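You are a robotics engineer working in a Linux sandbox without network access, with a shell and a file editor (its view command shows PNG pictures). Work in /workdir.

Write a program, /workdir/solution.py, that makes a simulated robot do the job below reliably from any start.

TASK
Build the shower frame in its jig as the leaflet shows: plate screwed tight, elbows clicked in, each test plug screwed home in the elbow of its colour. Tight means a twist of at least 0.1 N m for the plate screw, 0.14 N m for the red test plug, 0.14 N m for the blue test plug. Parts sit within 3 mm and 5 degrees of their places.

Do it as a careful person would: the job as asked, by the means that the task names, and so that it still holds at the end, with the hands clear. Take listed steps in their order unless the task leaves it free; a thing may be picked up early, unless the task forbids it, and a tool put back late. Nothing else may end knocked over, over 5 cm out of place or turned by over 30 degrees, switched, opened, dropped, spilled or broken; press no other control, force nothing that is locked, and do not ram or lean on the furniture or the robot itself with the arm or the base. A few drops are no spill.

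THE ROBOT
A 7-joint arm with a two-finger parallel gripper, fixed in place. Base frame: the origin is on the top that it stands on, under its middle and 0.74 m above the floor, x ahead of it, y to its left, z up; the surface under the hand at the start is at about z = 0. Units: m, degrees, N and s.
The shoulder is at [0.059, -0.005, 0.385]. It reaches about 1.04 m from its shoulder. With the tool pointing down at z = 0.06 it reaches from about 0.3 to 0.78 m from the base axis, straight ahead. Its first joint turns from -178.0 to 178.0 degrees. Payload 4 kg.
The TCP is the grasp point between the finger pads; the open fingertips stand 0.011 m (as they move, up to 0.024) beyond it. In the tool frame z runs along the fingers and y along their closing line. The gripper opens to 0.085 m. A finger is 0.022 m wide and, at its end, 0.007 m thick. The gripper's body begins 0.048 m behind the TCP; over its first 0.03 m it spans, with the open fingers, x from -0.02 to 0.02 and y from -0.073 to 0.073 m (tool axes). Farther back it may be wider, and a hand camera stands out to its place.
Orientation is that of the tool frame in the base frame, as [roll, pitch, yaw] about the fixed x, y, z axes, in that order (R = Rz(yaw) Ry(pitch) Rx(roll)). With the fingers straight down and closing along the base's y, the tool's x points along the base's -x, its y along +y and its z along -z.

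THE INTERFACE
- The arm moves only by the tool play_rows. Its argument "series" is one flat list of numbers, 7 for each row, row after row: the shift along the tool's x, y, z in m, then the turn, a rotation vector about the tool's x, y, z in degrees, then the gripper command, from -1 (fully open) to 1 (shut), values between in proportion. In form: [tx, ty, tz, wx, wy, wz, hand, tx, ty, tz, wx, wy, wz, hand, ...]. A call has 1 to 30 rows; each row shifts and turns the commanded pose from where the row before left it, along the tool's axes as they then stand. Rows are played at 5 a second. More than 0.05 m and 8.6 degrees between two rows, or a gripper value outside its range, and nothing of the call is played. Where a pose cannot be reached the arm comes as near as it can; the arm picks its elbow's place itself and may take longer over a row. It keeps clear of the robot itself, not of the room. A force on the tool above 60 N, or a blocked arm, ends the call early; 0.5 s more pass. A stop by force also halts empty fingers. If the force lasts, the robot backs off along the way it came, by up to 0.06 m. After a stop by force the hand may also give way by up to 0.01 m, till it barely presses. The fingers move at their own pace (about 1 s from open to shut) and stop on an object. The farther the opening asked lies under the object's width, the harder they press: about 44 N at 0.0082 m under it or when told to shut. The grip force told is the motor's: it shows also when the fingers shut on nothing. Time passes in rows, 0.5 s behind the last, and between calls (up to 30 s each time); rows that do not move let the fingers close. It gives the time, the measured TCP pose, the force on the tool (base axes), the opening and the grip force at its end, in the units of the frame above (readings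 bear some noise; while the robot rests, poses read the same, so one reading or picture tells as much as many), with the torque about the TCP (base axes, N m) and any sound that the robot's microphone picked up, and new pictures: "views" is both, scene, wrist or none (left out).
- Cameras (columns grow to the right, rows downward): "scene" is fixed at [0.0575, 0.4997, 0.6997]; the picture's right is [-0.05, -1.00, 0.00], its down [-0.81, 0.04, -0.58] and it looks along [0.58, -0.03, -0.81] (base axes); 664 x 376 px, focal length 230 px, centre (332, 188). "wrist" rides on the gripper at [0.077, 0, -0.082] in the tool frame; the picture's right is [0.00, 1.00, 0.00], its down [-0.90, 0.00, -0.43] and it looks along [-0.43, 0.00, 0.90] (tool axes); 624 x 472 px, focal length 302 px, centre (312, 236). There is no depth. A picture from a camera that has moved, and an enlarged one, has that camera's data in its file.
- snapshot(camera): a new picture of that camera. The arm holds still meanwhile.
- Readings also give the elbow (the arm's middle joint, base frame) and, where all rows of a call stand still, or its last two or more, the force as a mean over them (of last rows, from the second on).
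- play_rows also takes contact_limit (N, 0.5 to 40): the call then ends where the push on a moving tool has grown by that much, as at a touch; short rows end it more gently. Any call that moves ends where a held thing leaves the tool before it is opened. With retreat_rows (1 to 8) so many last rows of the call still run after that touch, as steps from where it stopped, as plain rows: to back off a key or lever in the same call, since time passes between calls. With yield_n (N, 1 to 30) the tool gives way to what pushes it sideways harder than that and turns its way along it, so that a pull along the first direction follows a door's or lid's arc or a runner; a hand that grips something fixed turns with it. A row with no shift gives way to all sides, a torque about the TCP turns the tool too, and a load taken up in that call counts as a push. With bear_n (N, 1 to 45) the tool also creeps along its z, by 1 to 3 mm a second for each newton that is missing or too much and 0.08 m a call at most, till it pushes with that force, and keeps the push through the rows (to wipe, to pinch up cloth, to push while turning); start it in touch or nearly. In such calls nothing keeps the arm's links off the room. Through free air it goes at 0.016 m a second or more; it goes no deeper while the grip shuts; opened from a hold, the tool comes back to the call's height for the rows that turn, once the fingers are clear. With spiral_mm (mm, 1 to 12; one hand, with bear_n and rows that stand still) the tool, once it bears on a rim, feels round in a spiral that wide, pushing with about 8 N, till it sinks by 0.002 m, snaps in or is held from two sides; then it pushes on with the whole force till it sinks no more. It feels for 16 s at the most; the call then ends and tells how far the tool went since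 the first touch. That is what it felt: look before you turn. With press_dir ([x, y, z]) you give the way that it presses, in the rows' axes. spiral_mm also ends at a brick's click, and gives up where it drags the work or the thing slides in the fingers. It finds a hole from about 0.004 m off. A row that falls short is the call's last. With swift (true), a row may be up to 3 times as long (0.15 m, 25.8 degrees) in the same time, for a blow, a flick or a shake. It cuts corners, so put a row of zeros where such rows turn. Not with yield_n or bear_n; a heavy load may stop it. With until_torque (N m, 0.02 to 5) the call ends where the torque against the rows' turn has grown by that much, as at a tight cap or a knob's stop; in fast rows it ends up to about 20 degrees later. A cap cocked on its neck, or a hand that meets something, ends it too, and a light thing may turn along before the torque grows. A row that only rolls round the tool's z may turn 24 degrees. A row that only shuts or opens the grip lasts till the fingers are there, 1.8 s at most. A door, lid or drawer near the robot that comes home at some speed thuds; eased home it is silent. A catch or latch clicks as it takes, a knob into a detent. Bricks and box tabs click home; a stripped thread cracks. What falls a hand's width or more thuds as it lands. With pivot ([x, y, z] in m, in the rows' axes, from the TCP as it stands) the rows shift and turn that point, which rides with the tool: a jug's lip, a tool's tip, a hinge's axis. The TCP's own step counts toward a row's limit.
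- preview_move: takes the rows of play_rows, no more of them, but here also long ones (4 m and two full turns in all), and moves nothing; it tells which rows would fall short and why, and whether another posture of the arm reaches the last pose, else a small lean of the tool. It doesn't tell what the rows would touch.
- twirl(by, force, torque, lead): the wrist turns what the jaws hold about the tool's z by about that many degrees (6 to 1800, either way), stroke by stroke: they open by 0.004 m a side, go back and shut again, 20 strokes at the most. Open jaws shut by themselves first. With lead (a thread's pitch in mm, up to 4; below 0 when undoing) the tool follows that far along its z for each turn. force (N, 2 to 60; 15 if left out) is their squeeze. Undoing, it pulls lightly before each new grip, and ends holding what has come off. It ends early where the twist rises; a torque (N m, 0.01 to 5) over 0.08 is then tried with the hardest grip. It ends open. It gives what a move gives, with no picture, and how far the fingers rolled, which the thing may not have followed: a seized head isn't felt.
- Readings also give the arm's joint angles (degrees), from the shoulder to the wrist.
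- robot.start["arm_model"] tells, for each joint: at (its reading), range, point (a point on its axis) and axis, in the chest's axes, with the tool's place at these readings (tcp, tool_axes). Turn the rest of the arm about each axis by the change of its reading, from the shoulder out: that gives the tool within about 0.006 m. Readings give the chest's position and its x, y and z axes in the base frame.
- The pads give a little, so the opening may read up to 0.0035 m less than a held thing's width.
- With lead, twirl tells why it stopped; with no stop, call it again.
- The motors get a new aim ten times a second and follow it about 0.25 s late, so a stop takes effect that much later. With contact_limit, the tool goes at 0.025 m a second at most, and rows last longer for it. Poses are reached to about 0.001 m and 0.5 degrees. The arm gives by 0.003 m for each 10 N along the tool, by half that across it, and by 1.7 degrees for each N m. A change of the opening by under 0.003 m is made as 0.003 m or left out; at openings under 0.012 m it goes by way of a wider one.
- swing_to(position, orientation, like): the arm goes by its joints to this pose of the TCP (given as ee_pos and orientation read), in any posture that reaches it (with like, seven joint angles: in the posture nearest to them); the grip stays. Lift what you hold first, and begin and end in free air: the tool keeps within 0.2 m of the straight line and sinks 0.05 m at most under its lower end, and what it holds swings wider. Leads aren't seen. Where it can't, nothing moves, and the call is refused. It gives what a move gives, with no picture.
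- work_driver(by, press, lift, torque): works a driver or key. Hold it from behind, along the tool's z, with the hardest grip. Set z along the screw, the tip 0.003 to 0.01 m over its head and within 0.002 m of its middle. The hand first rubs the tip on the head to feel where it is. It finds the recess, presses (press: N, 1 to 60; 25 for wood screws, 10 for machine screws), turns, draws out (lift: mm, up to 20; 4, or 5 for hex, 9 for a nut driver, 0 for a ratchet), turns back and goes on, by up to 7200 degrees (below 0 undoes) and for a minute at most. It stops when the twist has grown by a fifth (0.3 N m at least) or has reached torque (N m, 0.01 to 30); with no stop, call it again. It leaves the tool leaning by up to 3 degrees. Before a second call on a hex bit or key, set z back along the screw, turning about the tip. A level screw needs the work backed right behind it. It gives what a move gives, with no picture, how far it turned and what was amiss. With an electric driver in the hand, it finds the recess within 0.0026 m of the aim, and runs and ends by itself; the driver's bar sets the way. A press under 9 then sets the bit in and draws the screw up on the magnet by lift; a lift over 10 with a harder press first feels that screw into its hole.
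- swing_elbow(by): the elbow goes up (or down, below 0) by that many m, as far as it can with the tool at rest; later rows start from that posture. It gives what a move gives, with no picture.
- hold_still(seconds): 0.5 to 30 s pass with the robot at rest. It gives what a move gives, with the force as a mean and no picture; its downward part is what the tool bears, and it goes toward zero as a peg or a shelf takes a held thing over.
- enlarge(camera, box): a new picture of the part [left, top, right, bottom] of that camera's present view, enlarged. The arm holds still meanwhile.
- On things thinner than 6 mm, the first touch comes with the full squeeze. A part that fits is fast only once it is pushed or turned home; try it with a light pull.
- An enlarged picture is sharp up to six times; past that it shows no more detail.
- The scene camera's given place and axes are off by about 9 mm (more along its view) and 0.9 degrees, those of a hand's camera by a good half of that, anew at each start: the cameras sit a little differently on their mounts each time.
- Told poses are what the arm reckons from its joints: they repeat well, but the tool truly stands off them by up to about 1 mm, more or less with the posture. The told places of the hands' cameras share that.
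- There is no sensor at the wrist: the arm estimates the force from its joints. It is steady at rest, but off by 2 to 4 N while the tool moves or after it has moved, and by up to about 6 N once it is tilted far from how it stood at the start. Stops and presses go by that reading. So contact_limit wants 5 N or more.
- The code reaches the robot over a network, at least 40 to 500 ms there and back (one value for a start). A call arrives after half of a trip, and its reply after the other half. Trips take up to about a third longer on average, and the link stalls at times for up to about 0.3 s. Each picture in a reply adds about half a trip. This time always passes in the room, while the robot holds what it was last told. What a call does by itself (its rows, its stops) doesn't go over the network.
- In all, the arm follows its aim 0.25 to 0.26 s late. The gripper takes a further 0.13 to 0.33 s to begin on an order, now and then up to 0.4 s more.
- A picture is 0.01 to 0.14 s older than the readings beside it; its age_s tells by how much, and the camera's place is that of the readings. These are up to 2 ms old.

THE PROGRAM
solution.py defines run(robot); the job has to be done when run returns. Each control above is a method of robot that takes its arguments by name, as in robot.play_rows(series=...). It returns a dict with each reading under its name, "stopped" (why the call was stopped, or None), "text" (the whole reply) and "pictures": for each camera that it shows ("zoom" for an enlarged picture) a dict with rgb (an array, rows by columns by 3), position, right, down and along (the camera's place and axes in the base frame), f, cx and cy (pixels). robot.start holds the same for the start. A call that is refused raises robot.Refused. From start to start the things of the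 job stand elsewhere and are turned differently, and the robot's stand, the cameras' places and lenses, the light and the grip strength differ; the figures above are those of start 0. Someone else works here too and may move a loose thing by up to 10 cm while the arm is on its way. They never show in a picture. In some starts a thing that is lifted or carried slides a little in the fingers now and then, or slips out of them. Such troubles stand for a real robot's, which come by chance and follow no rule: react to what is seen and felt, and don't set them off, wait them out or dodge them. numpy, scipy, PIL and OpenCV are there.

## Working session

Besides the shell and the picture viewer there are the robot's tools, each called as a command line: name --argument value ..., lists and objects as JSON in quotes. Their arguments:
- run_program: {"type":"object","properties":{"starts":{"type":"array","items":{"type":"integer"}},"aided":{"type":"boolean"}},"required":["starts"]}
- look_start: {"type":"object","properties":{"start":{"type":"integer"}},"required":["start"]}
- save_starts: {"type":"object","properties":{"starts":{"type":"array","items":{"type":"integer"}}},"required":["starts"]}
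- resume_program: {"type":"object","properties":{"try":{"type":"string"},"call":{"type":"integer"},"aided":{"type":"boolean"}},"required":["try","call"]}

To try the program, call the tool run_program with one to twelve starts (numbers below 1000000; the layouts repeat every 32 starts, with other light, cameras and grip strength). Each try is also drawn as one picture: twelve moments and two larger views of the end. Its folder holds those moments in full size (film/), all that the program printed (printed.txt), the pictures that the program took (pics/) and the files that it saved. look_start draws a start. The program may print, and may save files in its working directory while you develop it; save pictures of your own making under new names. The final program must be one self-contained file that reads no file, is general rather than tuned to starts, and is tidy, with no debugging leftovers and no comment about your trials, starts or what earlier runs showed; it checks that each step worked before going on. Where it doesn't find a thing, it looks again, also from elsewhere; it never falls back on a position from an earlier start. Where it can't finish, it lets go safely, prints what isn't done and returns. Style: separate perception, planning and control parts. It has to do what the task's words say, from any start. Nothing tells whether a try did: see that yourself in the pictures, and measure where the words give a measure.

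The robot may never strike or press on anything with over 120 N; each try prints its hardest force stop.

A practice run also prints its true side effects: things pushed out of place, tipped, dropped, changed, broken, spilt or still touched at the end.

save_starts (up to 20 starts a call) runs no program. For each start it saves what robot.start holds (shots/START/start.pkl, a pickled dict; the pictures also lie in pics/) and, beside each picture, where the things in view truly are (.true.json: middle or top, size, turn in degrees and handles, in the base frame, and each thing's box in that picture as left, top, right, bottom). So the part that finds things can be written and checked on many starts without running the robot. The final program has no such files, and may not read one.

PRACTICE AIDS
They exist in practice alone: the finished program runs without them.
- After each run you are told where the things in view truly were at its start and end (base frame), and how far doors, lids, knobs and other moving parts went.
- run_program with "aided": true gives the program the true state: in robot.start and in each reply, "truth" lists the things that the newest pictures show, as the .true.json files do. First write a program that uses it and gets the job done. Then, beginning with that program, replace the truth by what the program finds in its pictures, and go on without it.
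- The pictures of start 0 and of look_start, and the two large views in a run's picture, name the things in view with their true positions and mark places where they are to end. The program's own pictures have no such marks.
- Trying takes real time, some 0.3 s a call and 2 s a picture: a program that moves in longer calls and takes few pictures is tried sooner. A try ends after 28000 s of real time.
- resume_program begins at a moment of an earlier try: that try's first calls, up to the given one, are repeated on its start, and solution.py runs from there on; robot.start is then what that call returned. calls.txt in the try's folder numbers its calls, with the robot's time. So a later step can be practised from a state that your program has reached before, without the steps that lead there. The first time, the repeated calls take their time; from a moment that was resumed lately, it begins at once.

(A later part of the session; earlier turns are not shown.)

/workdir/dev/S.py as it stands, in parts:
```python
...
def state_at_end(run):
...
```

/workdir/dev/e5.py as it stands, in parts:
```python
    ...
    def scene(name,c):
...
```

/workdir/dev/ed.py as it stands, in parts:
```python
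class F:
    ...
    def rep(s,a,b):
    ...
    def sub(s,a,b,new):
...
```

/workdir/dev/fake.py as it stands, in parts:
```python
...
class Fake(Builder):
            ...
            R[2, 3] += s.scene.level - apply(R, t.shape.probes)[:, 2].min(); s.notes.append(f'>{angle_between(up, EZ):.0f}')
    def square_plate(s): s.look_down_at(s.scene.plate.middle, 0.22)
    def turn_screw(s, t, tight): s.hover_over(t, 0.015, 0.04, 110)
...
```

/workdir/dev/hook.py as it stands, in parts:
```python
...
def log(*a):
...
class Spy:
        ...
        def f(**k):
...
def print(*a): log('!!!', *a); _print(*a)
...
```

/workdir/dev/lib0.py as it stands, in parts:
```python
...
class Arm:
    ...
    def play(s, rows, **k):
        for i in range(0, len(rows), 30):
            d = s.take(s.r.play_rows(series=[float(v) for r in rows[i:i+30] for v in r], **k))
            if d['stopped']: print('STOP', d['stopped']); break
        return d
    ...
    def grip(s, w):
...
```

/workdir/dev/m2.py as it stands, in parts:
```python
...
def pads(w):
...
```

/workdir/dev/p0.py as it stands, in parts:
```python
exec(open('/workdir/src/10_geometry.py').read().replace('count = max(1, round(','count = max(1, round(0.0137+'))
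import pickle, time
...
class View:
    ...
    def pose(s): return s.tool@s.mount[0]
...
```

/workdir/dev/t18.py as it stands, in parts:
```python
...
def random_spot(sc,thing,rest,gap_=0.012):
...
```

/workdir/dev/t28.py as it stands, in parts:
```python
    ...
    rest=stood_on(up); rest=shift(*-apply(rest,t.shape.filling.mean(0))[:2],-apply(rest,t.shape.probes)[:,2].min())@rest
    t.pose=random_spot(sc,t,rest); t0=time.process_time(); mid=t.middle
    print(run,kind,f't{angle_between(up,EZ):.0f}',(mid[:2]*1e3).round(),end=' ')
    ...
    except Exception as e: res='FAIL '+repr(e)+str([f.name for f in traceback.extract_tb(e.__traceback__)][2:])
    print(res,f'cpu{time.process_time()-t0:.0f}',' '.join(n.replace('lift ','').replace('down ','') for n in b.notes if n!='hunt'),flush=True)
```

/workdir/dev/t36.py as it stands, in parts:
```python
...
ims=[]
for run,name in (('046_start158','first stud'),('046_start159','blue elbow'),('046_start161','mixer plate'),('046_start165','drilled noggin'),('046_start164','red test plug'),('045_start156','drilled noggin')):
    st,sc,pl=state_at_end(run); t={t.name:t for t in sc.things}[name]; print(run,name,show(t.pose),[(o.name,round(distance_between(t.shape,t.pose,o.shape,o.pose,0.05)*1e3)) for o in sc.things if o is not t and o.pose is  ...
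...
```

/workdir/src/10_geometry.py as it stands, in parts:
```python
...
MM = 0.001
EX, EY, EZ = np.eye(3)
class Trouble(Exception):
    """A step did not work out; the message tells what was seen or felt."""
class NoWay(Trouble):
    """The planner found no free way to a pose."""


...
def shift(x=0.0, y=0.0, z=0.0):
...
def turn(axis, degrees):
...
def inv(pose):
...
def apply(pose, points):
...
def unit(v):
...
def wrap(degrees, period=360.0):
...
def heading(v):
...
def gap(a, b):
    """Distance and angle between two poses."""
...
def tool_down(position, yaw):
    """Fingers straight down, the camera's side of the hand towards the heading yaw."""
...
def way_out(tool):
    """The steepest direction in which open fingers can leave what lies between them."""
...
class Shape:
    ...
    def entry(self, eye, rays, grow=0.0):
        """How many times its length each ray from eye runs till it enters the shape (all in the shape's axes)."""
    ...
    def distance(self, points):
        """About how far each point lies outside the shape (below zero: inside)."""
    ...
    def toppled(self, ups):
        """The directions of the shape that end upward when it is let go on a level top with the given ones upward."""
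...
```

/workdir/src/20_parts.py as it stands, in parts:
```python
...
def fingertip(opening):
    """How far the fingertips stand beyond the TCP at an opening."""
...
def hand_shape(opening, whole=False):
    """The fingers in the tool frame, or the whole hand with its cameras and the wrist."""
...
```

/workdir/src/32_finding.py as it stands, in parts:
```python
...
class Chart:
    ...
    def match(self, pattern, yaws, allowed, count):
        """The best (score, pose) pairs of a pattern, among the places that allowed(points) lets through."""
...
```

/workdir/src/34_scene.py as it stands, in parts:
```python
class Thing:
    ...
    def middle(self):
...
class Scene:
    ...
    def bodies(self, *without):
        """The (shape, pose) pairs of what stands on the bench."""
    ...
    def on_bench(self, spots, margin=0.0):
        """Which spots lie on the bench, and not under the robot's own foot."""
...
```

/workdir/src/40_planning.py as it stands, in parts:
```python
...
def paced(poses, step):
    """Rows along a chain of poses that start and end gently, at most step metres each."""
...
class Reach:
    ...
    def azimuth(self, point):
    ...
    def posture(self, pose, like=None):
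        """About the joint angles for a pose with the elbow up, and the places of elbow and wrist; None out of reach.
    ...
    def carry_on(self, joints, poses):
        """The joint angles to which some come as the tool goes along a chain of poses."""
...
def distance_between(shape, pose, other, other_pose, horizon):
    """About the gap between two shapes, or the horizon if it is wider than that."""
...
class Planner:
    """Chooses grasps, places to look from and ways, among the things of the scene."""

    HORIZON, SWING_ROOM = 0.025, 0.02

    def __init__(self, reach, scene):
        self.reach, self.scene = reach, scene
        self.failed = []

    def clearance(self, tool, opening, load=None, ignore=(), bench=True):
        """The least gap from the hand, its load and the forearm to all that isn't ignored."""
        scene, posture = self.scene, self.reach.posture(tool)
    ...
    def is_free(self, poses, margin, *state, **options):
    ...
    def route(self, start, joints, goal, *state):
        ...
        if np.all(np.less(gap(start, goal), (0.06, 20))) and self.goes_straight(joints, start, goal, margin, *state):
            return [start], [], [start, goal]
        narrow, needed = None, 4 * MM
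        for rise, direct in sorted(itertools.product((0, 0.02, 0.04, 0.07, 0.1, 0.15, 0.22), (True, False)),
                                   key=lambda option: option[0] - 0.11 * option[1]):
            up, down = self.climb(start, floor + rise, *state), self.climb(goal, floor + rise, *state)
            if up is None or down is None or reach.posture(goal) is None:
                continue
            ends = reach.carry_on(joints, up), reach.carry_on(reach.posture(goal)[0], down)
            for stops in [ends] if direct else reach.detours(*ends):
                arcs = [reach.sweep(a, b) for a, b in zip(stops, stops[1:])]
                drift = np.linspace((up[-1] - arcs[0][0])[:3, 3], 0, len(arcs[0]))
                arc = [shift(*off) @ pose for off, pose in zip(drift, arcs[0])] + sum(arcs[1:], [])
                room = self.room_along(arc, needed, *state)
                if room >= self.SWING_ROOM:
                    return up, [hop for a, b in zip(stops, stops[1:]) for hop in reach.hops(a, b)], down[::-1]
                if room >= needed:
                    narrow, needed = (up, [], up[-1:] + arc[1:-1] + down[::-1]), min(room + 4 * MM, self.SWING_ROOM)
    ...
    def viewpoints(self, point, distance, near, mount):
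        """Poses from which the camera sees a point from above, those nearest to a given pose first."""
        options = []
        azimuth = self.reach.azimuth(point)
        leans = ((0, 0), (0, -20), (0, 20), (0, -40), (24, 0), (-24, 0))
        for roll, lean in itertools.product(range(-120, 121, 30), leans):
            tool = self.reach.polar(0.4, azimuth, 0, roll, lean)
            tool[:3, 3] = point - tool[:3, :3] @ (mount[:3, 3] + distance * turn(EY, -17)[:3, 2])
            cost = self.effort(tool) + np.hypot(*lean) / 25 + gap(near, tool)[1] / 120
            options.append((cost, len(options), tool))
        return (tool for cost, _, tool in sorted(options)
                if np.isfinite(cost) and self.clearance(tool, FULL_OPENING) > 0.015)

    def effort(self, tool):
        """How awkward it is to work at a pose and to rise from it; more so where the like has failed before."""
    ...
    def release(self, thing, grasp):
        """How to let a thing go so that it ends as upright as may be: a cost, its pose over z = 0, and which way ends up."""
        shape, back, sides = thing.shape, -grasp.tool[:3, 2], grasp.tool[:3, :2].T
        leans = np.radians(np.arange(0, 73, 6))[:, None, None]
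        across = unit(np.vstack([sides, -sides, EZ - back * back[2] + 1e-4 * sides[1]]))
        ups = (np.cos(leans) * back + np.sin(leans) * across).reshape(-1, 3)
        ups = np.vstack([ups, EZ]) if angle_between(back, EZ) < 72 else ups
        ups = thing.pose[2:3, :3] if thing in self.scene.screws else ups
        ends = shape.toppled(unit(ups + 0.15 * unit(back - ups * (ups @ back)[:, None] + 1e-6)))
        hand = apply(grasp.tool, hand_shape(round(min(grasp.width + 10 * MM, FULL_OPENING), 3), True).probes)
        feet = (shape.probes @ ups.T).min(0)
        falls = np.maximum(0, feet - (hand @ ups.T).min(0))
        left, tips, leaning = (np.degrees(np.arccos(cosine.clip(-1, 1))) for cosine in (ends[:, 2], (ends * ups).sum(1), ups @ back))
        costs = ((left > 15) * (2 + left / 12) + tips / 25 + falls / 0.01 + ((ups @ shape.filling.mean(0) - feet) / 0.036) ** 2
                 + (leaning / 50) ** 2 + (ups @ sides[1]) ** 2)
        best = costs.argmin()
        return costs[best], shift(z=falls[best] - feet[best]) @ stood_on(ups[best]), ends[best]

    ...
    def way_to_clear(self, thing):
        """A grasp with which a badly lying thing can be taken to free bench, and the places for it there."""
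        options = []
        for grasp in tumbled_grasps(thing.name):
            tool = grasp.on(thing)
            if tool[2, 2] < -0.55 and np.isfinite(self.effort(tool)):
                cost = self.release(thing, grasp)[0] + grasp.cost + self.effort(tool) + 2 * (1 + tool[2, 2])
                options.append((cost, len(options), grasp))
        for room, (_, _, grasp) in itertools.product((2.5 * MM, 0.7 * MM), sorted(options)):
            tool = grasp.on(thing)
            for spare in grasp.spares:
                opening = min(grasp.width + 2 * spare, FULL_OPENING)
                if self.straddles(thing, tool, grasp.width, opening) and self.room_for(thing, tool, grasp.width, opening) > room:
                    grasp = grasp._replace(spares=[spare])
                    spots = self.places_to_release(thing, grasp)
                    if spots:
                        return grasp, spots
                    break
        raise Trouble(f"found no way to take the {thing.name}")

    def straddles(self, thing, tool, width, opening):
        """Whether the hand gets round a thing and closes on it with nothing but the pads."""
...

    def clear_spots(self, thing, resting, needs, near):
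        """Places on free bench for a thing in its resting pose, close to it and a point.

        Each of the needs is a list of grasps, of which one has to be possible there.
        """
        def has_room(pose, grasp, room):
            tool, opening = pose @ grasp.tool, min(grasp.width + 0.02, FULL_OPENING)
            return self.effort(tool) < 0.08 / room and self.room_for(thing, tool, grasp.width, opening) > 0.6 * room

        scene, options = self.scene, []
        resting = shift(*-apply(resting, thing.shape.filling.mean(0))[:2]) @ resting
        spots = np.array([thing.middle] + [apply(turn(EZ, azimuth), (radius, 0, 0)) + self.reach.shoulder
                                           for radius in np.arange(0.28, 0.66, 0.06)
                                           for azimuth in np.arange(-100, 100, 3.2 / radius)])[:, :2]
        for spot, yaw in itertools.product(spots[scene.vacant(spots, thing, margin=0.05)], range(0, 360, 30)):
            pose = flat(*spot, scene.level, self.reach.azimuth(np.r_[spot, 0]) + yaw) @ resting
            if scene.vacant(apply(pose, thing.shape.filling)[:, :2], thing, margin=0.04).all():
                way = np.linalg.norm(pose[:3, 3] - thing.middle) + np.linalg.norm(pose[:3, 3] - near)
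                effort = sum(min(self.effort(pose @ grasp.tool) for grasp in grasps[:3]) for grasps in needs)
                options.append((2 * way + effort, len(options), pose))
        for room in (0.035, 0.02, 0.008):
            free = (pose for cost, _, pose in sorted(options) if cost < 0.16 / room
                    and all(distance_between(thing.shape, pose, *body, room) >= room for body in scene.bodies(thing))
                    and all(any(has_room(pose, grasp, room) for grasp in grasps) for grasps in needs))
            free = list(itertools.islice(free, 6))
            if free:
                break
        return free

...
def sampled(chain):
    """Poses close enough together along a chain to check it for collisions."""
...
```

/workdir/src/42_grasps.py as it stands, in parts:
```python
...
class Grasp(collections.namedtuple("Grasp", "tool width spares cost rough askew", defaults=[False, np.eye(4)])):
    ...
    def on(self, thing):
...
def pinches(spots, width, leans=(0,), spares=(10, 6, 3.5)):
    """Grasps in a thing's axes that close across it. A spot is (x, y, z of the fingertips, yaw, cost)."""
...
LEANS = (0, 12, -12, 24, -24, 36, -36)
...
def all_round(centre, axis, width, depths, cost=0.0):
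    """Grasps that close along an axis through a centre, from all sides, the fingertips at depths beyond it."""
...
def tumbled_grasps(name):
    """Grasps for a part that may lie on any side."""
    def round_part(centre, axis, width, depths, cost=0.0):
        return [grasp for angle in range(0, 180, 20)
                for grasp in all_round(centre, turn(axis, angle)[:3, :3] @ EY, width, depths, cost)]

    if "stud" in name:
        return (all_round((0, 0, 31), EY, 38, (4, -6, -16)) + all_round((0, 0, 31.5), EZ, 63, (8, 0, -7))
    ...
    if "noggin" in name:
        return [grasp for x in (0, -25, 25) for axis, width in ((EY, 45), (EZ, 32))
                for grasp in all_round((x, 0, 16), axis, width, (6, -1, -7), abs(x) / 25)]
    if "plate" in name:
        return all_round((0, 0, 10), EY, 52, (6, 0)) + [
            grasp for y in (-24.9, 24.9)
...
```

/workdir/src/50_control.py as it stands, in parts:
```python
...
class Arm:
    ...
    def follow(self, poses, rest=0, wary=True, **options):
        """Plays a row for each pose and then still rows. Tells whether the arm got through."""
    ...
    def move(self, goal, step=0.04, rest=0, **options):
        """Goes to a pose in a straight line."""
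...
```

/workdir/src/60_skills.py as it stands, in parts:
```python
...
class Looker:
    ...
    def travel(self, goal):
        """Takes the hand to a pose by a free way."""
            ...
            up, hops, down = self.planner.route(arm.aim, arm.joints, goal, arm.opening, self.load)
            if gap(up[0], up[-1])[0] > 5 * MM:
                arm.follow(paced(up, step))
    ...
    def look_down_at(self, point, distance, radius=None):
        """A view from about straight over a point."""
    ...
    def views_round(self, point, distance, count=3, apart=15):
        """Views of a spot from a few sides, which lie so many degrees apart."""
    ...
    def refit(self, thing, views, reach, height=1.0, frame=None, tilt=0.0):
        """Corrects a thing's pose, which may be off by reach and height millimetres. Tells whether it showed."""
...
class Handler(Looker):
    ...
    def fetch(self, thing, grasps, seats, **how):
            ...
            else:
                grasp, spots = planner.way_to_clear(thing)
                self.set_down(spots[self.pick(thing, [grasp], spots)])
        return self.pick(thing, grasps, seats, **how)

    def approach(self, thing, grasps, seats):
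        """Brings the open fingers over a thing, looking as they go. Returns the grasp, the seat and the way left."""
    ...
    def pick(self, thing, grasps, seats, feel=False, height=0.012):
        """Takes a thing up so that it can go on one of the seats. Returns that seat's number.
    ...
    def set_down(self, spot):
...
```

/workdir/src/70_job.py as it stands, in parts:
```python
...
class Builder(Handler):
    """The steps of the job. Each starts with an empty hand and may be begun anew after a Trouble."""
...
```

```bash
cd /workdir/dev; cat > _e.py <<'E'
from ed import F
with F('src/40_planning.py') as f:
    f.rep("""            ends = reach.carry_on(joints, up), reach.carry_on(reach.posture(goal)[0], down)
""","""            ends = (reach.carry_on(joints, up) if gap(up[0], up[-1])[0] > self.NO_CLIMB else joints,
                    reach.carry_on(reach.posture(goal)[0], down))
""")
    f.rep("HORIZON, SWING_ROOM = 0.025, 0.02","HORIZON, SWING_ROOM, NO_CLIMB = 0.025, 0.02, 0.005")
    f.rep("""        self.failed = []
""","""        self.failed, self.rolled = [], collections.Counter()
""")
    f.rep("""        ends = shape.toppled(unit(ups + 0.15 * unit(back - ups * (ups @ back)[:, None] + 1e-6)))
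""","""        doubt = 0.15 + 0.25 * np.abs(ups @ sides[1])[:, None]
        ends = shape.toppled(unit(ups + doubt * unit(back - ups * (ups @ back)[:, None] + 1e-6)))
""")
    f.rep("(leaning / 50) ** 2 + (ups @ sides[1]) ** 2)","(leaning / 50) ** 2 + 3 * (ups @ sides[1]) ** 2)")
    f.rep("""        options = []
        for grasp in tumbled_grasps(thing.name):
            tool = grasp.on(thing)
            if tool[2, 2] < -0.55 and np.isfinite(self.effort(tool)):
                cost = self.release(thing, grasp)[0] + grasp.cost + self.effort(tool) + 2 * (1 + tool[2, 2])
                options.append((cost, len(options), grasp))
""","""        def kind(grasp):
            return thing.name, grasp.width, *thing.pose[2, :3].round()

        options = []
        for grasp in tumbled_grasps(thing.name):
            tool = grasp.on(thing)
            if tool[2, 2] < -0.55 and np.isfinite(self.effort(tool)):
                cost = self.release(thing, grasp)[0] + grasp.cost + self.effort(tool) + 2 * (1 + tool[2, 2])
                options.append((cost + 2 * self.rolled[kind(grasp)], len(options), grasp))
""")
    f.rep("""                    if spots:
                        return grasp, spots
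""","""                    if spots:
                        self.rolled[kind(grasp)] += 1
                        return grasp, spots
""")
with F('src/60_skills.py') as f:
    f.rep("if gap(up[0], up[-1])[0] > 5 * MM:","if gap(up[0], up[-1])[0] > self.planner.NO_CLIMB:")
with F('src/42_grasps.py') as f:
    f.rep("""        return [grasp for x in (0, -25, 25) for axis, width in ((EY, 45), (EZ, 32))
                for grasp in all_round((x, 0, 16), axis, width, (6, -1, -7), abs(x) / 25)]
""","""        return ([grasp for x in (0, -25, 25, -70, 70) for axis, width in ((EY, 45), (EZ, 32))
                 for grasp in all_round((x, 0, 16), axis, width, (6, -1, -7), abs(x) / 25)]
                + [grasp for x, y in itertools.product((-162.2, 162.2), (0, -11, 11))
                   for grasp in all_round((x, y, 8), EX, 15.6, (6, 2, -2), 2)])
""")
E
python _e.py; cd ..; python dev/build.py dev/hook.py; cat dev/S.py dev/t18.py dev/inject.py; cd dev; OMP_NUM_THREADS=1 timeout 500 python t28.py 1 8 noggin stud
```

```text
import glob,pickle,time,sys,json
exec(''.join(open(f).read() for f in sorted(glob.glob('/workdir/src/*.py'))))
from mont import mont
np.set_printoptions(suppress=True,linewidth=170,precision=2)
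def survey_of(path,cache={}):
    import os
    cam=Camera(); V=[View(p,T,w,cam) for p,T,w in pickle.load(open(path+'/survey.pkl','rb'))]
    if os.path.exists(path+'/cal.pkl'): cam.mount,z=pickle.load(open(path+'/cal.pkl','rb'))
    else: z=cam.calibrate(V); pickle.dump((cam.mount,z),open(path+'/cal.pkl','wb'))
    return V,z
def overlay(v,items,others=(),free=False):
    im=np.ascontiguousarray(v.rgb.copy())
    for sh,pose in items:
        eye=apply(inv(pose),v.pose[:3,3]); P,T=sh.outline_from(eye); P=apply(pose,P[~sh.hides(eye,P)])
        uv=v.project(P)[0]; ok=v.shows(P,others) if not free else np.all((uv>3)&(uv<v.size-4),1)
        for p in uv[ok]: im[int(round(p[1])),int(round(p[0]))]=(0,255,0); im[int(round(p[1])),int(round(p[0]))+1]=(0,255,0)
    return im
def truth(n):
    T=[]
    for c in ('scene','wrist'):
        for t in json.load(open(f'/workdir/shots/{n%32}/pics/000_{c}.true.json'))['things']:
            if not any(t['name']==u['name'] and t['centre']==u['centre'] for u in T): T.append(t)
    return T
def load_fit(run,k):
    name,p0,p1,vs,mount,slack,frame,poses=pickle.load(open(glob.glob(f'/workdir/runs/{run}*/fit{k:03d}.pkl')[0],'rb'))
    cam=Camera(); cam.mount=mount; sc=Scene(); by={t.name:t for t in sc.things}
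    for n,p in poses.items(): by[n].pose=p
    V=[View(p,T,w,cam,l and Load(by[l[0]],l[1],w)) for p,T,w,l in vs]
    return by.get(name),p0,p1,V,sc
def grid(ims,cols,w=400,path='/tmp/a.png'):
    from PIL import Image
    ims=[cv2.resize(im,(w,int(w*0.756)),interpolation=cv2.INTER_AREA) for im in ims]
    while len(ims)%cols: ims.append(ims[0]*0)
    Image.fromarray(np.vstack([np.hstack(ims[i:i+cols]) for i in range(0,len(ims),cols)])).save(path)
def load_state(run,i):
    st=pickle.load(open(glob.glob(f'/workdir/runs/{run}*/state{i:02d}.pkl')[0],'rb'))
    sc=Scene(); by={t.name:t for t in sc.things}
    for n,p,ip in st['things']: by[n].pose=p
    sc.studs=[by[n] for n in st['studs']]
    sc.__dict__.update(st['scene']); r=Reach.__new__(Reach); r.__dict__.update(st['reach'])
    return st,sc,Planner(r,sc)
_load_state=load_state
BASE,LAYOUTS=pickle.load(open('/workdir/dev/layouts.pkl','rb'))
def scene_of(level,poses):
    sc=Scene(); sc.level=level
    for t in sc.things: t.pose=None if poses.get(t.name) is None else poses[t.name].copy()
    sc.studs.sort(key=lambda s:s.pose[:3,3]@sc.jig.pose[:3,1]); r=Reach.__new__(Reach); r.__dict__.update(BASE['reach'])
    return dict(BASE),sc,Planner(r,sc)
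def load_state(run,i):
    if i==1 and run in LAYOUTS: return scene_of(*LAYOUTS[run])
    if glob.glob(f'/workdir/runs/{run}*/state{i:02d}.pkl'): return _load_state(run,i)
    name,p0,p1,vs,mount,slack,frame,poses=next(d for d in (pickle.load(open(f,'rb')) for f in sorted(glob.glob(f'/workdir/runs/{run}*/fit*.pkl'))[::-1]) if d[-1])
    return scene_of(LAYOUTS[run][0],dict(poses,**{name:p1}))
def state_at_end(run):
    import re
    st,sc,pl=load_state(run,99); by={t.name:t for t in sc.things}
    if glob.glob(f'/workdir/runs/{run}*/state99.pkl'): return st,sc,pl
    s=open(f'/workdir/runs/{run}/log.txt').read(); s=s[s.rindex('\n==='):]
    for n,x,y,z,w,t,m in re.findall(r' hunt ([a-z ]+?) [(FN].*?\n found \((\S+) (\S+) (\S+) y(\S+) t(\S+)\) middle \[(.*?)\]',s,re.S):
        th=by[n]; m=np.array(m.split(),float)*MM; c=np.mean(th.shape.bounds,axis=0)
        P=[flat(float(x)*MM,float(y)*MM,float(z)*MM,float(w))@turn(EY,p)@turn(EX,r) for p in range(-40,41,1) for r in range(0,360,2)]
        th.pose=min(P,key=lambda p:np.linalg.norm(apply(p,c)-m)*1e3+abs(angle_between(p[:3,2],EZ)-float(t))/2)
    return st,sc,pl
from fake import *
rng=np.random.default_rng(0)
def random_spot(sc,thing,rest,gap_=0.012):
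    while True:
        p=flat(*(sc.jig.pose[:2,3]+rng.uniform((-0.05,-0.5),(0.36,0.5))),sc.level,rng.uniform(0,360))@rest
        if 0.3<np.hypot(*p[:2,3])<0.7 and all(distance_between(thing.shape,p,*b,0.05)>gap_ for b in sc.bodies(thing)): return p
if __name__=='__main__':
  for run in sys.argv[1:]:
    st,sc,pl=load_state(run,1); print(run)
    T=truth(int(run.split('start')[1])); scr=[t for t in T if t['name']=='plate screw']
    for s,t in zip(sc.screws,scr): s.pose=lying_screw(*t['centre'][:2],sc.level,t['yaw'])
    for s in sc.screws:
        if s.pose is None: s.pose=random_spot(sc,s,lying_screw(0,0,0,0))
    if any(t.pose is None for t in sc.things): print([t.name for t in sc.things if t.pose is None]); continue
    play(Fake(sc,pl,st),say=run=='033_start100')
# ---- development only: lets go of a few parts on their way, to exercise the recovery
_hop = Looker.hop; PLAN = {}
def hop(s, joints):
    if not PLAN:
        rng = np.random.default_rng(int(np.asarray(s.first_picture['rgb'], np.int64).sum()))
        parts = [t for t in s.scene.things if t not in (s.scene.jig, s.scene.leaflet, s.scene.stand, s.scene.driver)]
        PLAN.update({parts[i].name: (rng.uniform(0, 1), rng.normal(0, 1, 3) * (14, 14, 5)) for i in rng.permutation(len(parts))[:DROPS]}, done=None)
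        log('PLAN', list(PLAN))
    if s.load and PLAN.get(s.load.thing.name):
        share, tilt = PLAN[s.load.thing.name]; PLAN[s.load.thing.name] = None; arm = s.arm
        _hop(s, arm.joints + share * (joints - arm.joints))
        goal = shift(z=0.015) @ arm.aim @ twist([0, 0, 0, *np.radians(tilt)])
        if s.planner.is_free([goal, goal], 0.005, arm.opening, s.load): arm.move(goal, 0.02)
        print('DROP', s.load.thing.name, arm.pose[:3, 3], tilt.round()); arm.grip(min(0.085, arm.opening + 0.012)); arm.grip(0)
        return False
    return _hop(s, joints)
Looker.hop = hop
DROPS = 3
045_start150 noggin t180 [313. 534.] ok cpu8 c2.7 e0.0 t93 >90 c0.0 e0.0 t30 >0 c0.0 e0.0
038_start151 stud t90 [ 604. -336.] ok cpu7 c0.0 e0.0 t90 >90 c0.8 e0.1 t0 >0 c0.5 e0.0
045_start150 noggin t90 [418. 482.] ok cpu5 c0.0 e0.0 t30 >0 c0.0 e0.0
039_start148 stud t90 [ 619. -236.] ok cpu13 c0.0 e0.0 t90 >90 c0.5 e0.1 t0 >0 c0.5 e0.0
046_start157 noggin t90 [379. 561.] ok cpu6 c0.0 e0.0 t30 >0 c0.0 e0.0
039_start148 stud t90 [612. -60.] FAIL Trouble('found no way to take the second stud')['fit_stud', 'install', 'fetch', 'way_to_clear'] cpu5 
038_start137 noggin t180 [306. 625.] ok cpu6 c2.7 e0.0 t93 >90 c0.0 e0.7 t30 >0 c0.0 e0.7
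045_start146 stud t180 [ 294. -250.] ok cpu20 c0.0 e0.0 t132 >90 c0.5 e2.0 t0 >0 c0.5 e0.9
```

```bash
cd /workdir; ls runs/046_start157 | grep -v '^fit' | tr '\n' ' '; ls runs/046_start165 | grep -v '^fit' | tr '\n' ' '; cat dev/build.py; grep -n 'DROP\|^=== \| hunt \| found ' runs/046_start157/log.txt | cut -c1-150 | head -20; grep -n '^=== ' runs/046_start165/log.txt runs/046_start158/log.txt runs/046_start161/log.txt
```

```text
calls.txt film.png hunt03.pkl hunt05.pkl hunt07.pkl hunt09.pkl hunt10.pkl hunt11.pkl hunt13.pkl hunt15.pkl hunt16.pkl log.txt printed.txt solution.py calls.txt film.png log.txt printed.txt solution.py """python dev/build.py [extra.py ...] [NAME=value ...]: src/*.py (+ extras) -> solution.py"""
import glob,sys,pickle
text=''.join(open(f).read() for f in sorted(glob.glob('/workdir/src/*.py')))
for f in sys.argv[1:]:
    if f.startswith('@'):
        run,i=f[1:].split(':'); d=glob.glob(f'/workdir/runs/{run}*')[0]; p=f'{d}/state{int(i):02d}.pkl'
        text+=f'\nRESUME={p!r}\n'; print('try',d.split('/')[-1],'call',pickle.load(open(p,'rb'))['n'])
    elif '=' in f: text+='\n'+f+'\n'
    else: text+='\n\n'+open(f).read()
open('/workdir/solution.py','w').write(text)
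compile(text,'solution.py','exec')
1:=== 0 survey of the bench (call 0, cpu 0)
34:=== 1 right stud in the jig (call 26, cpu 15)
72:=== 2 left stud in the jig (call 58, cpu 17)
89:!!! DROP first stud [0.39 0.6  0.17] [-34.  13.  -4.]
95: hunt first stud (416.7 630.3 0.4 y-53.44 t36.3)
102: found (410.6 620.0 0.4 y-64.79 t0.0) middle [410.58 619.99  31.88]
134:=== 3 drilled noggin on the studs (call 118, cpu 22)
152:!!! DROP drilled noggin [0.38 0.21 0.15] [ 5. 11. -5.]
158: hunt drilled noggin (383.9 219.4 0.4 y57.60 t12.2)
173: found (455.3 181.0 56.8 y-119.15 t176.7) middle [455.37 181.87  40.86]
196: hunt drilled noggin (323.7 566.5 38.5 y-24.98 t114.2)
214: found (339.9 595.8 32.3 y154.07 t179.3) middle [340.01 595.98  16.31]
232: hunt drilled noggin (313.5 534.3 0.4 y-25.67 t119.0)
248: found (324.8 564.8 32.1 y145.27 t179.0) middle [324.92 564.97  16.06]
268: hunt drilled noggin (273.0 587.7 38.3 y-19.96 t114.3)
286: found (283.1 619.6 32.6 y159.94 t179.5) middle [283.14 619.77  16.58]
306: hunt drilled noggin (277.8 605.3 38.0 y-19.61 t114.4)
321: found (292.3 650.8 33.1 y160.39 t179.2) middle [292.35 651.01  17.15]
336: hunt drilled noggin (236.3 486.8 0.4 y160.22 t174.3)
351: found (247.1 527.8 32.6 y-19.20 t179.9) middle [247.14 527.74  16.56]
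runs/046_start165/log.txt:1:=== 0 survey of the bench (call 0, cpu 0)
runs/046_start165/log.txt:33:=== 1 right stud in the jig (call 25, cpu 16)
runs/046_start165/log.txt:69:=== 2 left stud in the jig (call 56, cpu 17)
runs/046_start165/log.txt:243:=== 3 drilled noggin on the studs (call 241, cpu 86)
runs/046_start158/log.txt:1:=== 0 survey of the bench (call 0, cpu 0)
runs/046_start158/log.txt:34:=== 1 right stud in the jig (call 27, cpu 16)
runs/046_start161/log.txt:1:=== 0 survey of the bench (call 0, cpu 0)
runs/046_start161/log.txt:33:=== 1 right stud in the jig (call 25, cpu 15)
runs/046_start161/log.txt:82:=== 2 left stud in the jig (call 71, cpu 18)
runs/046_start161/log.txt:289:=== 3 drilled noggin on the studs (call 278, cpu 80)
runs/046_start161/log.txt:321:=== 4 clip noggin on the studs (call 308, cpu 83)
runs/046_start161/log.txt:354:=== 5 mixer plate on the drilled noggin (call 340, cpu 88)
```

```bash
cd /workdir; cat > dev/e17.py <<'E'
def steps(s):
    def test():
        arm, sc = s.arm, s.scene
        for t, top, F in ((sc.drilled_noggin, 32, 8), (sc.drilled_noggin, 32, 16), (sc.studs[0], 63, 8), (sc.plate, 3, 8), (sc.plate, 3, 16)):
            s.refit(t, [s.look_down_at(t.middle, 0.3)], 12); p0 = t.pose.copy()
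            yaw = heading(t.pose[:3, 0]); az = s.reach.azimuth(t.middle); yaw = az + wrap(yaw - az, 180)
            tool = tool_down(apply(t.pose, (0, 0, top * MM)) + fingertip(0) * EZ, yaw)
            arm.grip(0); s.travel(shift(z=0.03) @ tool); arm.move(shift(z=-0.004) @ tool, 0.003, contact_limit=6)
            d = t.pose[:3, 1] * 0.02 * (1 if F == 8 else -1)
            arm.follow(paced([arm.aim, shift(*d) @ arm.aim], 0.003), bear_n=F)
            arm.aim = arm.pose; arm.move(shift(z=0.04) @ arm.aim, 0.01)
            ok = s.refit(t, [s.look_down_at(t.middle, 0.3)], 22)
            print(t.name, F, ok, (inv(p0) @ t.pose)[:3, 3] * 1e3, gap(p0, t.pose)[1])
    return [('survey', s.survey), ('test', test)]
Builder.steps = steps
E
python dev/build.py dev/hook.py dev/e17.py
```

```text
(no output)
```

run_program --starts '[165]' --aided true

```text
start 165: the program ran to its end; ended at 429 s after 232 calls; force stops 0; side effects: none; picture: runs/047_start165/film.png
truly, at the start (base frame, m): housed stud middle [0.229, 0.558, 0.032], turned -3.0 degrees; housed stud middle [0.279, -0.061, 0.032], turned 8.0 degrees; drilled noggin middle [0.32, 0.488, 0.016], turned 0.0 degrees; clip noggin middle [0.333, 0.419, 0.029], turned -2.0 degrees; mixer plate middle [0.458, 0.26, 0.01], turned -91.0 degrees; red elbow tail middle [0.24, -0.224, 0.02], turned -93.0 degrees; red test plug middle [0.512, -0.036, 0.019], turned -117.0 degrees; plate screw middle [0.468, 0.108, 0.004], turned 69.0 degrees; blue elbow tail middle [0.238, -0.153, 0.02], turned -97.0 degrees; blue test plug middle [0.46, -0.174, 0.019], turned -132.0 degrees; leaflet middle [0.623, 0.241, 0.133], turned -91.0 degrees
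truly, at the end (base frame, m): housed stud middle [0.229, 0.56, 0.032], turned -2.0 degrees; housed stud middle [0.279, -0.061, 0.032], turned 8.0 degrees; drilled noggin middle [0.338, 0.499, 0.016], turned 8.0 degrees; clip noggin middle [0.333, 0.417, 0.029], turned -1.0 degrees; mixer plate middle [0.458, 0.26, 0.01], turned -91.0 degrees; red elbow tail middle [0.24, -0.224, 0.02], turned -93.0 degrees; red test plug middle [0.512, -0.036, 0.019], turned -117.0 degrees; blue elbow tail middle [0.238, -0.153, 0.02], turned -97.0 degrees; blue test plug middle [0.46, -0.174, 0.019], turned -132.0 degrees; orange screwdriver middle [0.392, -0.322, 0.015], turned -10.0 degrees
drilled noggin 8 True [-15.2   19.1    1.12] 0.808161622706643
drilled noggin 16 True [  9.8  -16.87   0.49] 1.881324292995067
test: found no free way for the hand
drilled noggin 8 True [ 2.48 17.62 -0.  ] 2.4576254934966286
drilled noggin 16 True [  0.91 -17.07  -0.02] 2.4028796483621555
test: found no free way for the hand
drilled noggin 8 True [-14.88  18.53   0.6 ] 2.046881137785288
drilled noggin 16 True [ 10.29 -18.29   0.23] 0.09523140386555197
test: found no free way for the hand
drilled noggin 8 True [ 0.97 20.   -0.56] 2.0780655606696388
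drilled noggin 16 True [  0.78 -17.14  -0.  ] 1.9084767914381222
test: found no free way for the hand
drilled noggin 8 True [ 7.06 18.89 -0.11] 2.037924418660069
drilled noggin 16 True [  0.74 -17.45   0.16] 1.9239956915326406
test: found no free way for the hand
drilled noggin 8 True [28.26 20.32  0.24] 2.83900354292302
drilled noggin 16 True [ 13.47 -20.73   0.51] 5.209297699961988
test: found no free way for the hand
drilled noggin 8 True [33.55 20.39 -0.33] 4.754049154233491
drilled noggin 16 True [-28.03 -15.42   0.91] 4.340098546618407
test: found no free way for the hand
<run_path>.Trouble: GAVE UP test
```

```bash
cd /workdir; awk '/DROP blue elbow/{on=1} on' runs/046_start159/log.txt | grep -v 'swing_to' | sed -e 's/play_rows/p/; s/ T\[[^]]*\]//; s/ q\[[^]]*\] ez[^ ]*//; s/the force on the tool changed.*got/contact/' | grep -n -B4 'fingers met\| found \|truth' | cut -c1-230 | head -60
```

```text
11-  guess hunt05 [ 0.3  -0.07] 0.25
12-   -> [ 0.28 -0.13  0.02] cpu 2
13-  search_anyhow hunt06 [ 0.28 -0.13] 0.17880000000000001
14-   -> True cpu 14
15:  truth red elbow tail [0.275, 0.24, 0.101] -90.0 t0; blue elbow tail [0.274, -0.131, 0.015] 67.0 t97;
16: found (357.6 -133.3 18.3 y164.88 t96.5) middle [ 274.25 -131.34   14.82]
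17- round screw stand s0.88 n260
18- round screwdriver s0.57 n57
19- fit88 refit blue elbow s0.67 n384 (357.2 -133.3 17.2 y164.97 t96.5) d[0.39 1.13 0.3 ][-0.   -0.09 -0.01]
20:!!! blue elbow clicked in: found no way to take the blue elbow
--
27-  #429 p 6  t950.5 [256.1, -161.8, 69.6] [-143.5, -0.8, -14.9] F[-1.6, 1.3, 0.6] w31.4 g0
28- fit94 refit blue elbow s0.69 n439 (357.0 -133.1 17.9 y164.89 t96.5) d[-0.16 -0.23 -0.02][-0.   -0.03 -0.  ]
29-  #431 p 4  t952.4 [256.1, -161.8, 69.7] [-143.5, -0.8, -14.9] F[-1.7, 1.3, 0.6] w31.4 g0
30-  #432 p 13 {'contact_limit': 9} t956.0 [262.9, -134.5, 31.2] [-143.4, -0.7, -15.3] F[-2.5, 1.1, 2.2] w31.4 g0 stopped in row 13: contact
31:!!! blue elbow clicked in: the fingers met something on their way down to the blue elbow
--
37- fit96 refit clip noggin s0.80 n1215 (236.9 165.0 46.0 y89.99 t0.0) d[ 0.07 -0.03  0.  ][ 0.    0.   -0.02]
38- round screw stand s0.84 n260
39- round screwdriver s0.84 n19
40- fit99 refit blue elbow s0.72 n396 (356.9 -133.2 17.6 y164.87 t96.5) d[0.05 0.26 0.13][0.   0.03 0.  ]
41:!!! blue elbow clicked in: found no way to take the blue elbow
--
50- fit105 refit blue elbow s0.68 n439 (357.1 -132.9 17.7 y164.90 t96.5) d[-0.52 -0.24 -0.34][-0.   -0.07 -0.01]
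51-  #458 p 4  t1015.7 [250.6, -182.4, 55.2] [-123.4, -0.7, -15.3] F[-2.7, 0.6, -0.2] w31.7 g0
52-  #459 p 4  t1017.2 [251.7, -182.5, 55.2] [-123.4, -0.7, -15.3] F[-2.9, 0.4, -0.7] w31.7 g0
53-  #460 p 13 {'contact_limit': 9} t1020.6 [261.3, -143.9, 31.1] [-123.5, -1.1, -14.9] F[-3.0, 1.3, 0.5] w31.4 g0 stopped in row 13: contact
54:!!! blue elbow clicked in: the fingers met something on their way down to the blue elbow
--
65-  #475 p 6  t1057.1 [280.7, -188.4, 54.5] [-123.6, -1.0, -14.9] F[-3.2, 1.0, -0.8] w30.7 g0
66- fit111 refit blue elbow s0.71 n448 (357.0 -132.7 18.0 y164.98 t96.5) d[ 0.18 -0.37 -0.52][-0.   -0.05 -0.01]
67-  #477 p 4  t1059.0 [280.7, -188.5, 54.6] [-123.6, -1.0, -14.9] F[-3.3, 1.0, -0.9] w30.7 g0
68-  #478 p 14 {'contact_limit': 9} t1062.3 [289.7, -152.2, 32.2] [-123.5, -1.0, -14.9] F[-2.9, 1.4, 1.7] w30.7 g0 stopped in row 13: contact
69:!!! blue elbow clicked in: the fingers met something on their way down to the blue elbow
--
75- fit113 refit clip noggin s0.82 n1214 (236.9 165.0 46.0 y89.96 t0.0) d[-0.06 -0.07  0.  ][ 0.    0.   -0.06]
76- round screw stand s0.86 n260
77- round screwdriver s0.93 n27
78- fit116 refit blue elbow s0.70 n449 (357.1 -132.8 17.4 y164.97 t96.5) d[-0.07  0.61  0.14][0.   0.02 0.  ]
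79:!!! blue elbow clicked in: found no way to take the blue elbow
80:  truth housed stud [0.296, 0.3, 0.047] -180.0 t0; housed stud [0.296, 0.03, 0.047] 0.0 t0; drilled noggin [0.357, 0.165, 0.062] 90.0 t0; clip noggin [0.237, 0.165, 0.075] 90.0 t0; mixer plate [0.356, 0.166, 0.088] -90.0 t0; re
```

```bash
cd /workdir/dev; cat > _e.py <<'E'
from ed import F
with F('src/10_geometry.py') as f:
    f.rep('''    """The planner found no free way to a pose."""
''','''    """The planner found no free way to a pose, or no room for a grasp."""
''')
with F('src/40_planning.py') as f:
    f.rep("itertools.product((2.5 * MM, 0.7 * MM), sorted(options))","itertools.product((2.5 * MM, 1.2 * MM), sorted(options))")
    f.sub('''        raise Trouble(f"found no way to take the {thing.name}")

    def straddles''','''    def clear_spots''','''        raise NoWay(f"found no way to take the {thing.name}")

    def straddles(self, thing, tool, width, opening):
        """Whether the hand gets round a thing, over the bench, and closes on it with nothing but the pads."""
        hands = [(hand_shape(round(wide, 3), True), shift(*rise * way_out(tool)) @ tool)
                 for rise, wide in ((0, width + 4 * MM), (0, opening), (0.012, opening), (0.03, opening))]
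        return all(apply(pose, hand.probes)[:, 2].min() > self.scene.level - MM
                   and distance_between(hand, pose, thing.shape, thing.pose, 5 * MM) > MM for hand, pose in hands)

    def way_to_drag(self, thing):
        """Where to press on a hemmed-in part with the shut fingers, and a slide that gains room round it."""
        def gaps(slide):
            pose = shift(*slide + 3 * MM * EZ) @ thing.pose
            return np.array([distance_between(thing.shape, pose, *body, 0.04) for body in self.scene.bodies(thing)])

        def crowding(slide):
            return ((1 - gaps(slide).clip(0) / 0.04) ** 2).sum() + 2 * np.linalg.norm(slide)

        inside = apply(thing.pose, thing.shape.filling)
        over = inside[np.linalg.norm((inside - inside.mean(0))[:, :2], axis=1).argmin()] + 0.2 * EZ
        top = over - EZ * thing.shape.entry(apply(inv(thing.pose), over), -thing.pose[2:3, :3])[0]
        tools = [shift(*top) @ touch.tool for touch in pinches([(0, 0, 0, yaw, 0) for yaw in range(0, 180, 30)], 0, LEANS[:5])]
        tools = [tool for tool in sorted(tools, key=lambda tool: self.effort(tool) + 10 * tool[2, 2])
                 if distance_between(hand_shape(0, True), shift(z=6 * MM) @ tool, thing.shape, thing.pose, 5 * MM) > 2 * MM]
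        slides = [apply(turn(EZ, angle), length * EX) for length in (0.02, 0.04, 0.07, 0.11) for angle in range(0, 360, 15)]
        least, limit = np.minimum(gaps(0 * EX), 3 * MM) - MM, crowding(0 * EX)
        for cost, slide in sorted((crowding(slide), tuple(slide)) for slide in slides):
            way = sampled([np.eye(4), shift(*slide)])
            if (cost < limit and self.scene.on_bench(apply(way[-1], inside)[:, :2], 0.02).all()
                    and all(np.all(gaps(step[:3, 3]) > least) for step in way)):
                for tool in tools:
                    if self.is_free([step @ tool for step in way[:1] + way], 2 * MM, 0, ignore=[thing], bench=False):
                        return tool, way[-1]
        raise NoWay(f"found no way to take the {thing.name}")

''')
with F('src/60_skills.py') as f:
    f.rep('''            else:
                grasp, spots = planner.way_to_clear(thing)
                self.set_down(spots[self.pick(thing, [grasp], spots)])
        return self.pick(thing, grasps, seats, **how)
''','''                continue
            try:
                grasp, spots = planner.way_to_clear(thing)
            except NoWay:
                self.drag(thing)
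            else:
                self.set_down(spots[self.pick(thing, [grasp], spots)])
        return self.pick(thing, grasps, seats, **how)

    def drag(self, thing):
        """Slides a hemmed-in part into the open under the tips of the shut fingers, if it still lies there."""
        arm = self.arm
        if self.refit(thing, self.views_round(thing.middle, 0.17 + 0.45 * thing.size, 2, 25), 6, 1.5):
            tool, slide = self.planner.way_to_drag(thing)
            arm.grip(0)
            self.travel(shift(z=0.03) @ tool)
            if not arm.move(shift(z=-6 * MM) @ tool, 0.002, contact_limit=6):
                arm.move(slide @ arm.aim, 0.003, bear_n=8, press_dir=(-tool[2, :3]).tolist())
                arm.aim, thing.pose = arm.pose, slide @ thing.pose
            arm.move(shift(z=0.035) @ arm.aim, 0.01)
        thing.lost = True
''')
with F('dev/fake.py') as f:
    f.rep("    def square_plate(s)","    def drag(s, t):\n        tool, slide = s.planner.way_to_drag(t); s.arm.grip(0); s.travel(shift(z=0.03) @ tool); s.arm.move(slide @ tool); s.arm.move(shift(z=0.035) @ s.arm.aim); t.pose = slide @ t.pose; s.notes.append(f'drag{(slide[:2,3]*1e3).round()}')\n    def square_plate(s)")
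E
python _e.py; cat > t37.py <<'E'
from t18 import *
for run,name,i in (('046_start158','first stud',1),('046_start159','blue elbow',14),('046_start161','mixer plate',5),('046_start165','drilled noggin',3),('046_start164','red test plug',15),('045_start156','drilled noggin',3),('046_start163','mixer plate',5)):
    st,sc,pl=state_at_end(run); b=Fake(sc,pl,st); b.arm.swings=0; S.fit=nofit; t0=time.process_time()
    try: b.steps()[i][1](); res='ok'
    except Exception as e: res='FAIL '+repr(e)+str([f.name for f in traceback.extract_tb(e.__traceback__)][2:])
    print(run,name,res,f'cpu{time.process_time()-t0:.0f}',' '.join(n.replace('lift ','').replace('down ','') for n in b.notes if n!='hunt'),flush=True)
E
OMP_NUM_THREADS=1 timeout 550 python t37.py
```

```text
046_start158 first stud FAIL NoWay('found no way to take the first stud')['fit_stud', 'install', 'fetch', 'drag', 'way_to_drag'] cpu1 
046_start159 blue elbow ok cpu4 c0.3 e0.0 t18 >0 c0.5 e0.0
046_start161 mixer plate ok cpu5 drag[28. 28.] c0.5 e0.0 t78 >0 c0.0 e0.0
046_start165 drilled noggin ok cpu13 drag[-10.  39.] c0.0 e0.0
046_start164 red test plug FAIL NoWay('found no way to take the red test plug')['fetch', 'drag', 'way_to_drag'] cpu6 
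045_start156 drilled noggin ok cpu8 c2.7 e0.0 t93 >90 c0.0 e0.0 t30 >0 c0.0 e0.0
046_start163 mixer plate FAIL NoWay('found no way to take the mixer plate')['install', 'fetch', 'drag', 'way_to_drag'] cpu1 
```

```bash
cd /workdir/dev; cat > t38.py <<'E'
from t18 import *
st,sc,pl=state_at_end('046_start158'); t=[t for t in sc.things if t.name=='first stud'][0]
print(t.pose, t.middle, sc.jig.pose, [(o.name,round(distance_between(t.shape,t.pose,o.shape,o.pose,0.05)*1e3)) for o in sc.things if o is not t and o.pose is not None])
print(sc.on_bench(apply(t.pose,t.shape.filling)[:,:2],0.02).mean(), apply(inv(sc.jig.pose),t.middle))
E
python t38.py; cat > t39.py <<'E'
import re,sys,glob
for f in glob.glob('/workdir/runs/046_start158/log.txt'):
    for l in open(f):
        if re.match(r' (hunt|found)|  truth|!!!',l): print(l[:260].rstrip())
E
python t39.py | head -8
```

```text
[[ 0.12 -0.1   0.99  0.47]
 [ 0.76 -0.63 -0.16  0.49]
 [ 0.64  0.77  0.    0.02]
 [ 0.    0.    0.    1.  ]] [0.5  0.49 0.02] [[ 0.71  0.7   0.    0.33]
 [-0.7   0.71  0.   -0.02]
 [ 0.    0.    1.    0.  ]
 [ 0.    0.    0.    1.  ]] [('jig', 50), ('leaflet', 50), ('drilled noggin', 50), ('clip noggin', 50), ('second stud', 15), ('screw stand', 50), ('mixer plate', 50), ('red elbow', 50), ('blue elbow', 50), ('red test plug', 50), ('blue test plug', 50), ('screwdriver', 50)]
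1.0 [-0.23  0.48  0.02]
  truth housed stud [0.58, 0.378, 0.032] 94.0 t0; housed stud [0.199, -0.228, 0.032] -35.0 t0; drilled noggin [0.568, 0.202, 0.016] -44.0 t0; clip noggin [0.459, 0.199, 0.029] -49.0 t0; mixer plate [0.502, -0.097, 0.01] -132.0 t0; red elbow tail [0.01, -0.257,
!!! DROP first stud [ 0.28 -0.09  0.18] [53.  4. -2.]
!!! right stud in the jig: the first stud has left the fingers
 hunt first stud (315.0 -60.9 0.5 y-62.52 t50.0)
  truth housed stud [0.58, 0.378, 0.032] 94.0 t0; housed stud [0.277, -0.079, 0.045] -57.0 t65;
 found (301.3 -62.4 33.2 y-57.09 t66.1) middle [277.11 -78.05  45.93]
 hunt first stud (461.4 494.1 17.3 y78.97 t23.6)
  truth housed stud [0.58, 0.378, 0.032] 94.0 t0; housed stud [0.503, 0.487, 0.019] 81.0 t90;
```

```bash
cd /workdir/dev; python - <<'E'
t=open('t28.py').read()
t=t.replace("    t.pose=random_spot(sc,t,rest); t0","""    if k%3==0: rest=np.eye(4); up=EZ
    while True:
        t.pose=random_spot(sc,t,rest,0.0005); near=[o.name for o in sc.things if o is not t and o.pose is not None and distance_between(t.shape,t.pose,o.shape,o.pose,0.05)<0.008]
        if near and np.hypot(*t.middle[:2])>0.28 and not (sc.leaflet.shape.distance(apply(inv(sc.leaflet.pose),[t.middle*(1,1,0)+0.002*EZ]))<0).any(): break
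    print(near,end=' '); t0""")
open('t40.py','w').write(t)
E
(OMP_NUM_THREADS=1 timeout 560 python t40.py 1 20 > /tmp/o1 2>&1 &  OMP_NUM_THREADS=1 timeout 560 python t40.py 2 20 > /tmp/o2 2>&1; wait); cat /tmp/o1 /tmp/o2 | cut -c1-230
```

```text
['jig'] 045_start150 stud t0 [ 346. -178.] ok cpu1 c0.5 e0.0
['red elbow'] 038_start151 noggin t180 [ 451. -310.] FAIL NoWay('found no free way for the hand')['install', 'fetch', 'set_down', 'travel', 'route', 'route'] cpu10 c2.7 e0.0
['screwdriver'] 045_start152 plate t180 [ 495. -420.] ok cpu4 c0.5 e0.9 t78 >0 c0.0 e0.4
['blue test plug'] 039_start138 elbow t0 [ 527. -378.] FAIL NoWay('found no free way for the hand')['lay_elbow', 'install', 'line_up', 'travel', 'route', 'route'] cpu3 c0.0 e0.0
['leaflet'] 046_start162 plug t119 [556. 163.] ok cpu7 c0.9 e0.0 t54 >66 c0.5 e0.0 t0 >0 c0.0 e0.0
['blue test plug'] 046_start159 stud t90 [ 486. -273.] ok cpu4 c0.8 e0.1 t0 >0 c0.5 e0.0
['blue elbow'] 046_start161 noggin t0 [326. -92.] ok cpu1 c0.0 e0.4
['blue test plug'] 039_start138 plate t180 [ 416. -209.] ok cpu4 c0.5 e0.2 t63 >0 c0.0 e0.0
['blue test plug'] 046_start165 elbow t97 [ 482. -212.] ok cpu9 c0.0 e0.0 t20 >0 c0.0 e0.6
['leaflet', 'screw stand'] 045_start156 plug t0 [522.  37.] ok cpu1 c0.5 e0.0
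['red test plug'] 038_start135 stud t90 [ 597. -190.] ok cpu4 c0.5 e0.5 t0 >0 c0.5 e0.0
['red test plug'] 038_start137 noggin t90 [ 567. -181.] ok cpu4 c0.6 e0.0 t30 >0 c0.0 e0.7
['red elbow'] 046_start162 plate t0 [ 507. -394.] ok cpu1 c0.0 e0.0
['blue elbow', 'blue test plug'] 046_start160 elbow t45 [ 367. -129.] ok cpu2 c0.0 e0.2
['jig'] 038_start136 plug t90 [342. 369.] ok cpu4 c0.9 e0.0 t6 >0 c0.0 e0.0
['red elbow'] 045_start150 stud t0 [ 502. -288.] ok cpu1 c0.5 e0.0
['red test plug'] 046_start166 noggin t90 [568. -57.] ok cpu4 c0.0 e0.0 t30 >0 c0.0 e0.6
['blue test plug'] 039_start139 plate t180 [ 582. -146.] ok cpu4 c0.5 e0.0 t78 >0 c0.0 e0.0
['jig', 'red test plug'] 039_start144 elbow t0 [414. -72.] ok cpu2 c1.0 e0.0
['leaflet'] 045_start146 plug t91 [517. 318.] ok cpu5 c0.9 e1.6 t14 >0 c0.0 e0.5
['jig'] 046_start160 stud t0 [460. -78.] ok cpu1 c0.5 e0.0
['blue test plug'] 039_start141 noggin t90 [ 447. -266.] ok cpu6 c0.0 e0.0 t30 >0 c0.0 e0.0
['red elbow'] 045_start145 plate t90 [ 374. -237.] ok cpu3 c1.5 e0.0 t66 >0 c0.0 e0.0
['blue test plug'] 046_start157 elbow t0 [ 461. -307.] ok cpu2 c0.0 e0.0
['leaflet'] 045_start150 plug t66 [535. 296.] ok cpu2 c0.5 e0.6
['screwdriver'] 038_start136 stud t90 [ 456. -266.] ok cpu3 c0.5 e0.4 t0 >0 c0.5 e0.0
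['red elbow', 'blue elbow'] 046_start162 noggin t0 [ 413. -321.] ok cpu1 c0.0 e0.0
['leaflet'] 045_start155 plate t180 [452. -64.] ok cpu4 c0.5 e0.1 t78 >0 c0.0 e0.0
['leaflet'] 045_start150 elbow t176 [ 550. -228.] ok cpu5 c0.0 e0.3 t65 >0 c0.5 e0.0
['leaflet'] 046_start162 plug t0 [488. 484.] ok cpu28 c0.5 e1.4 t0 >0 c0.0 e0.0
['clip noggin'] 045_start146 stud t90 [459. 522.] ok cpu12 drag[106.  28.] c0.0 e0.2 t90 >90 c0.8 e0.0 t0 >0 c0.5 e0.0
['clip noggin'] 045_start146 noggin t180 [301. 579.] ok cpu8 c2.7 e0.2 t102 >90 c0.0 e0.3 t30 >0 c0.0 e0.3
['red test plug'] 038_start136 plate t0 [ 392. -224.] ok cpu1 c0.0 e0.0
['red test plug'] 038_start136 elbow t176 [ 467. -282.] ok cpu7 c0.0 e0.1 t122 >97 c0.3 e0.0 t24 >0 c0.0 e0.0
['jig'] 046_start165 plug t66 [271. 367.] ok cpu4 c0.9 e0.0 t17 >0 c0.0 e0.4
['leaflet'] 045_start146 stud t0 [605. -35.] ok cpu3 c0.5 e0.0 t0 >0 c0.5 e0.0
['clip noggin'] 039_start144 noggin t90 [308. 618.] ok cpu3 c0.0 e0.0 t30 >0 c0.0 e0.5
['screw stand'] 046_start160 plate t90 [298. 549.] ok cpu3 c1.0 e0.0 t66 >0 c0.0 e0.0
['jig'] 046_start160 elbow t0 [446. 269.] ok cpu6 c1.5 e0.0 t0 >0 c0.0 e0.0
['screwdriver'] 039_start143 plug t91 [ 269. -415.] ok cpu12 c0.9 e0.4 t19 >0 c0.0 e0.0
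```

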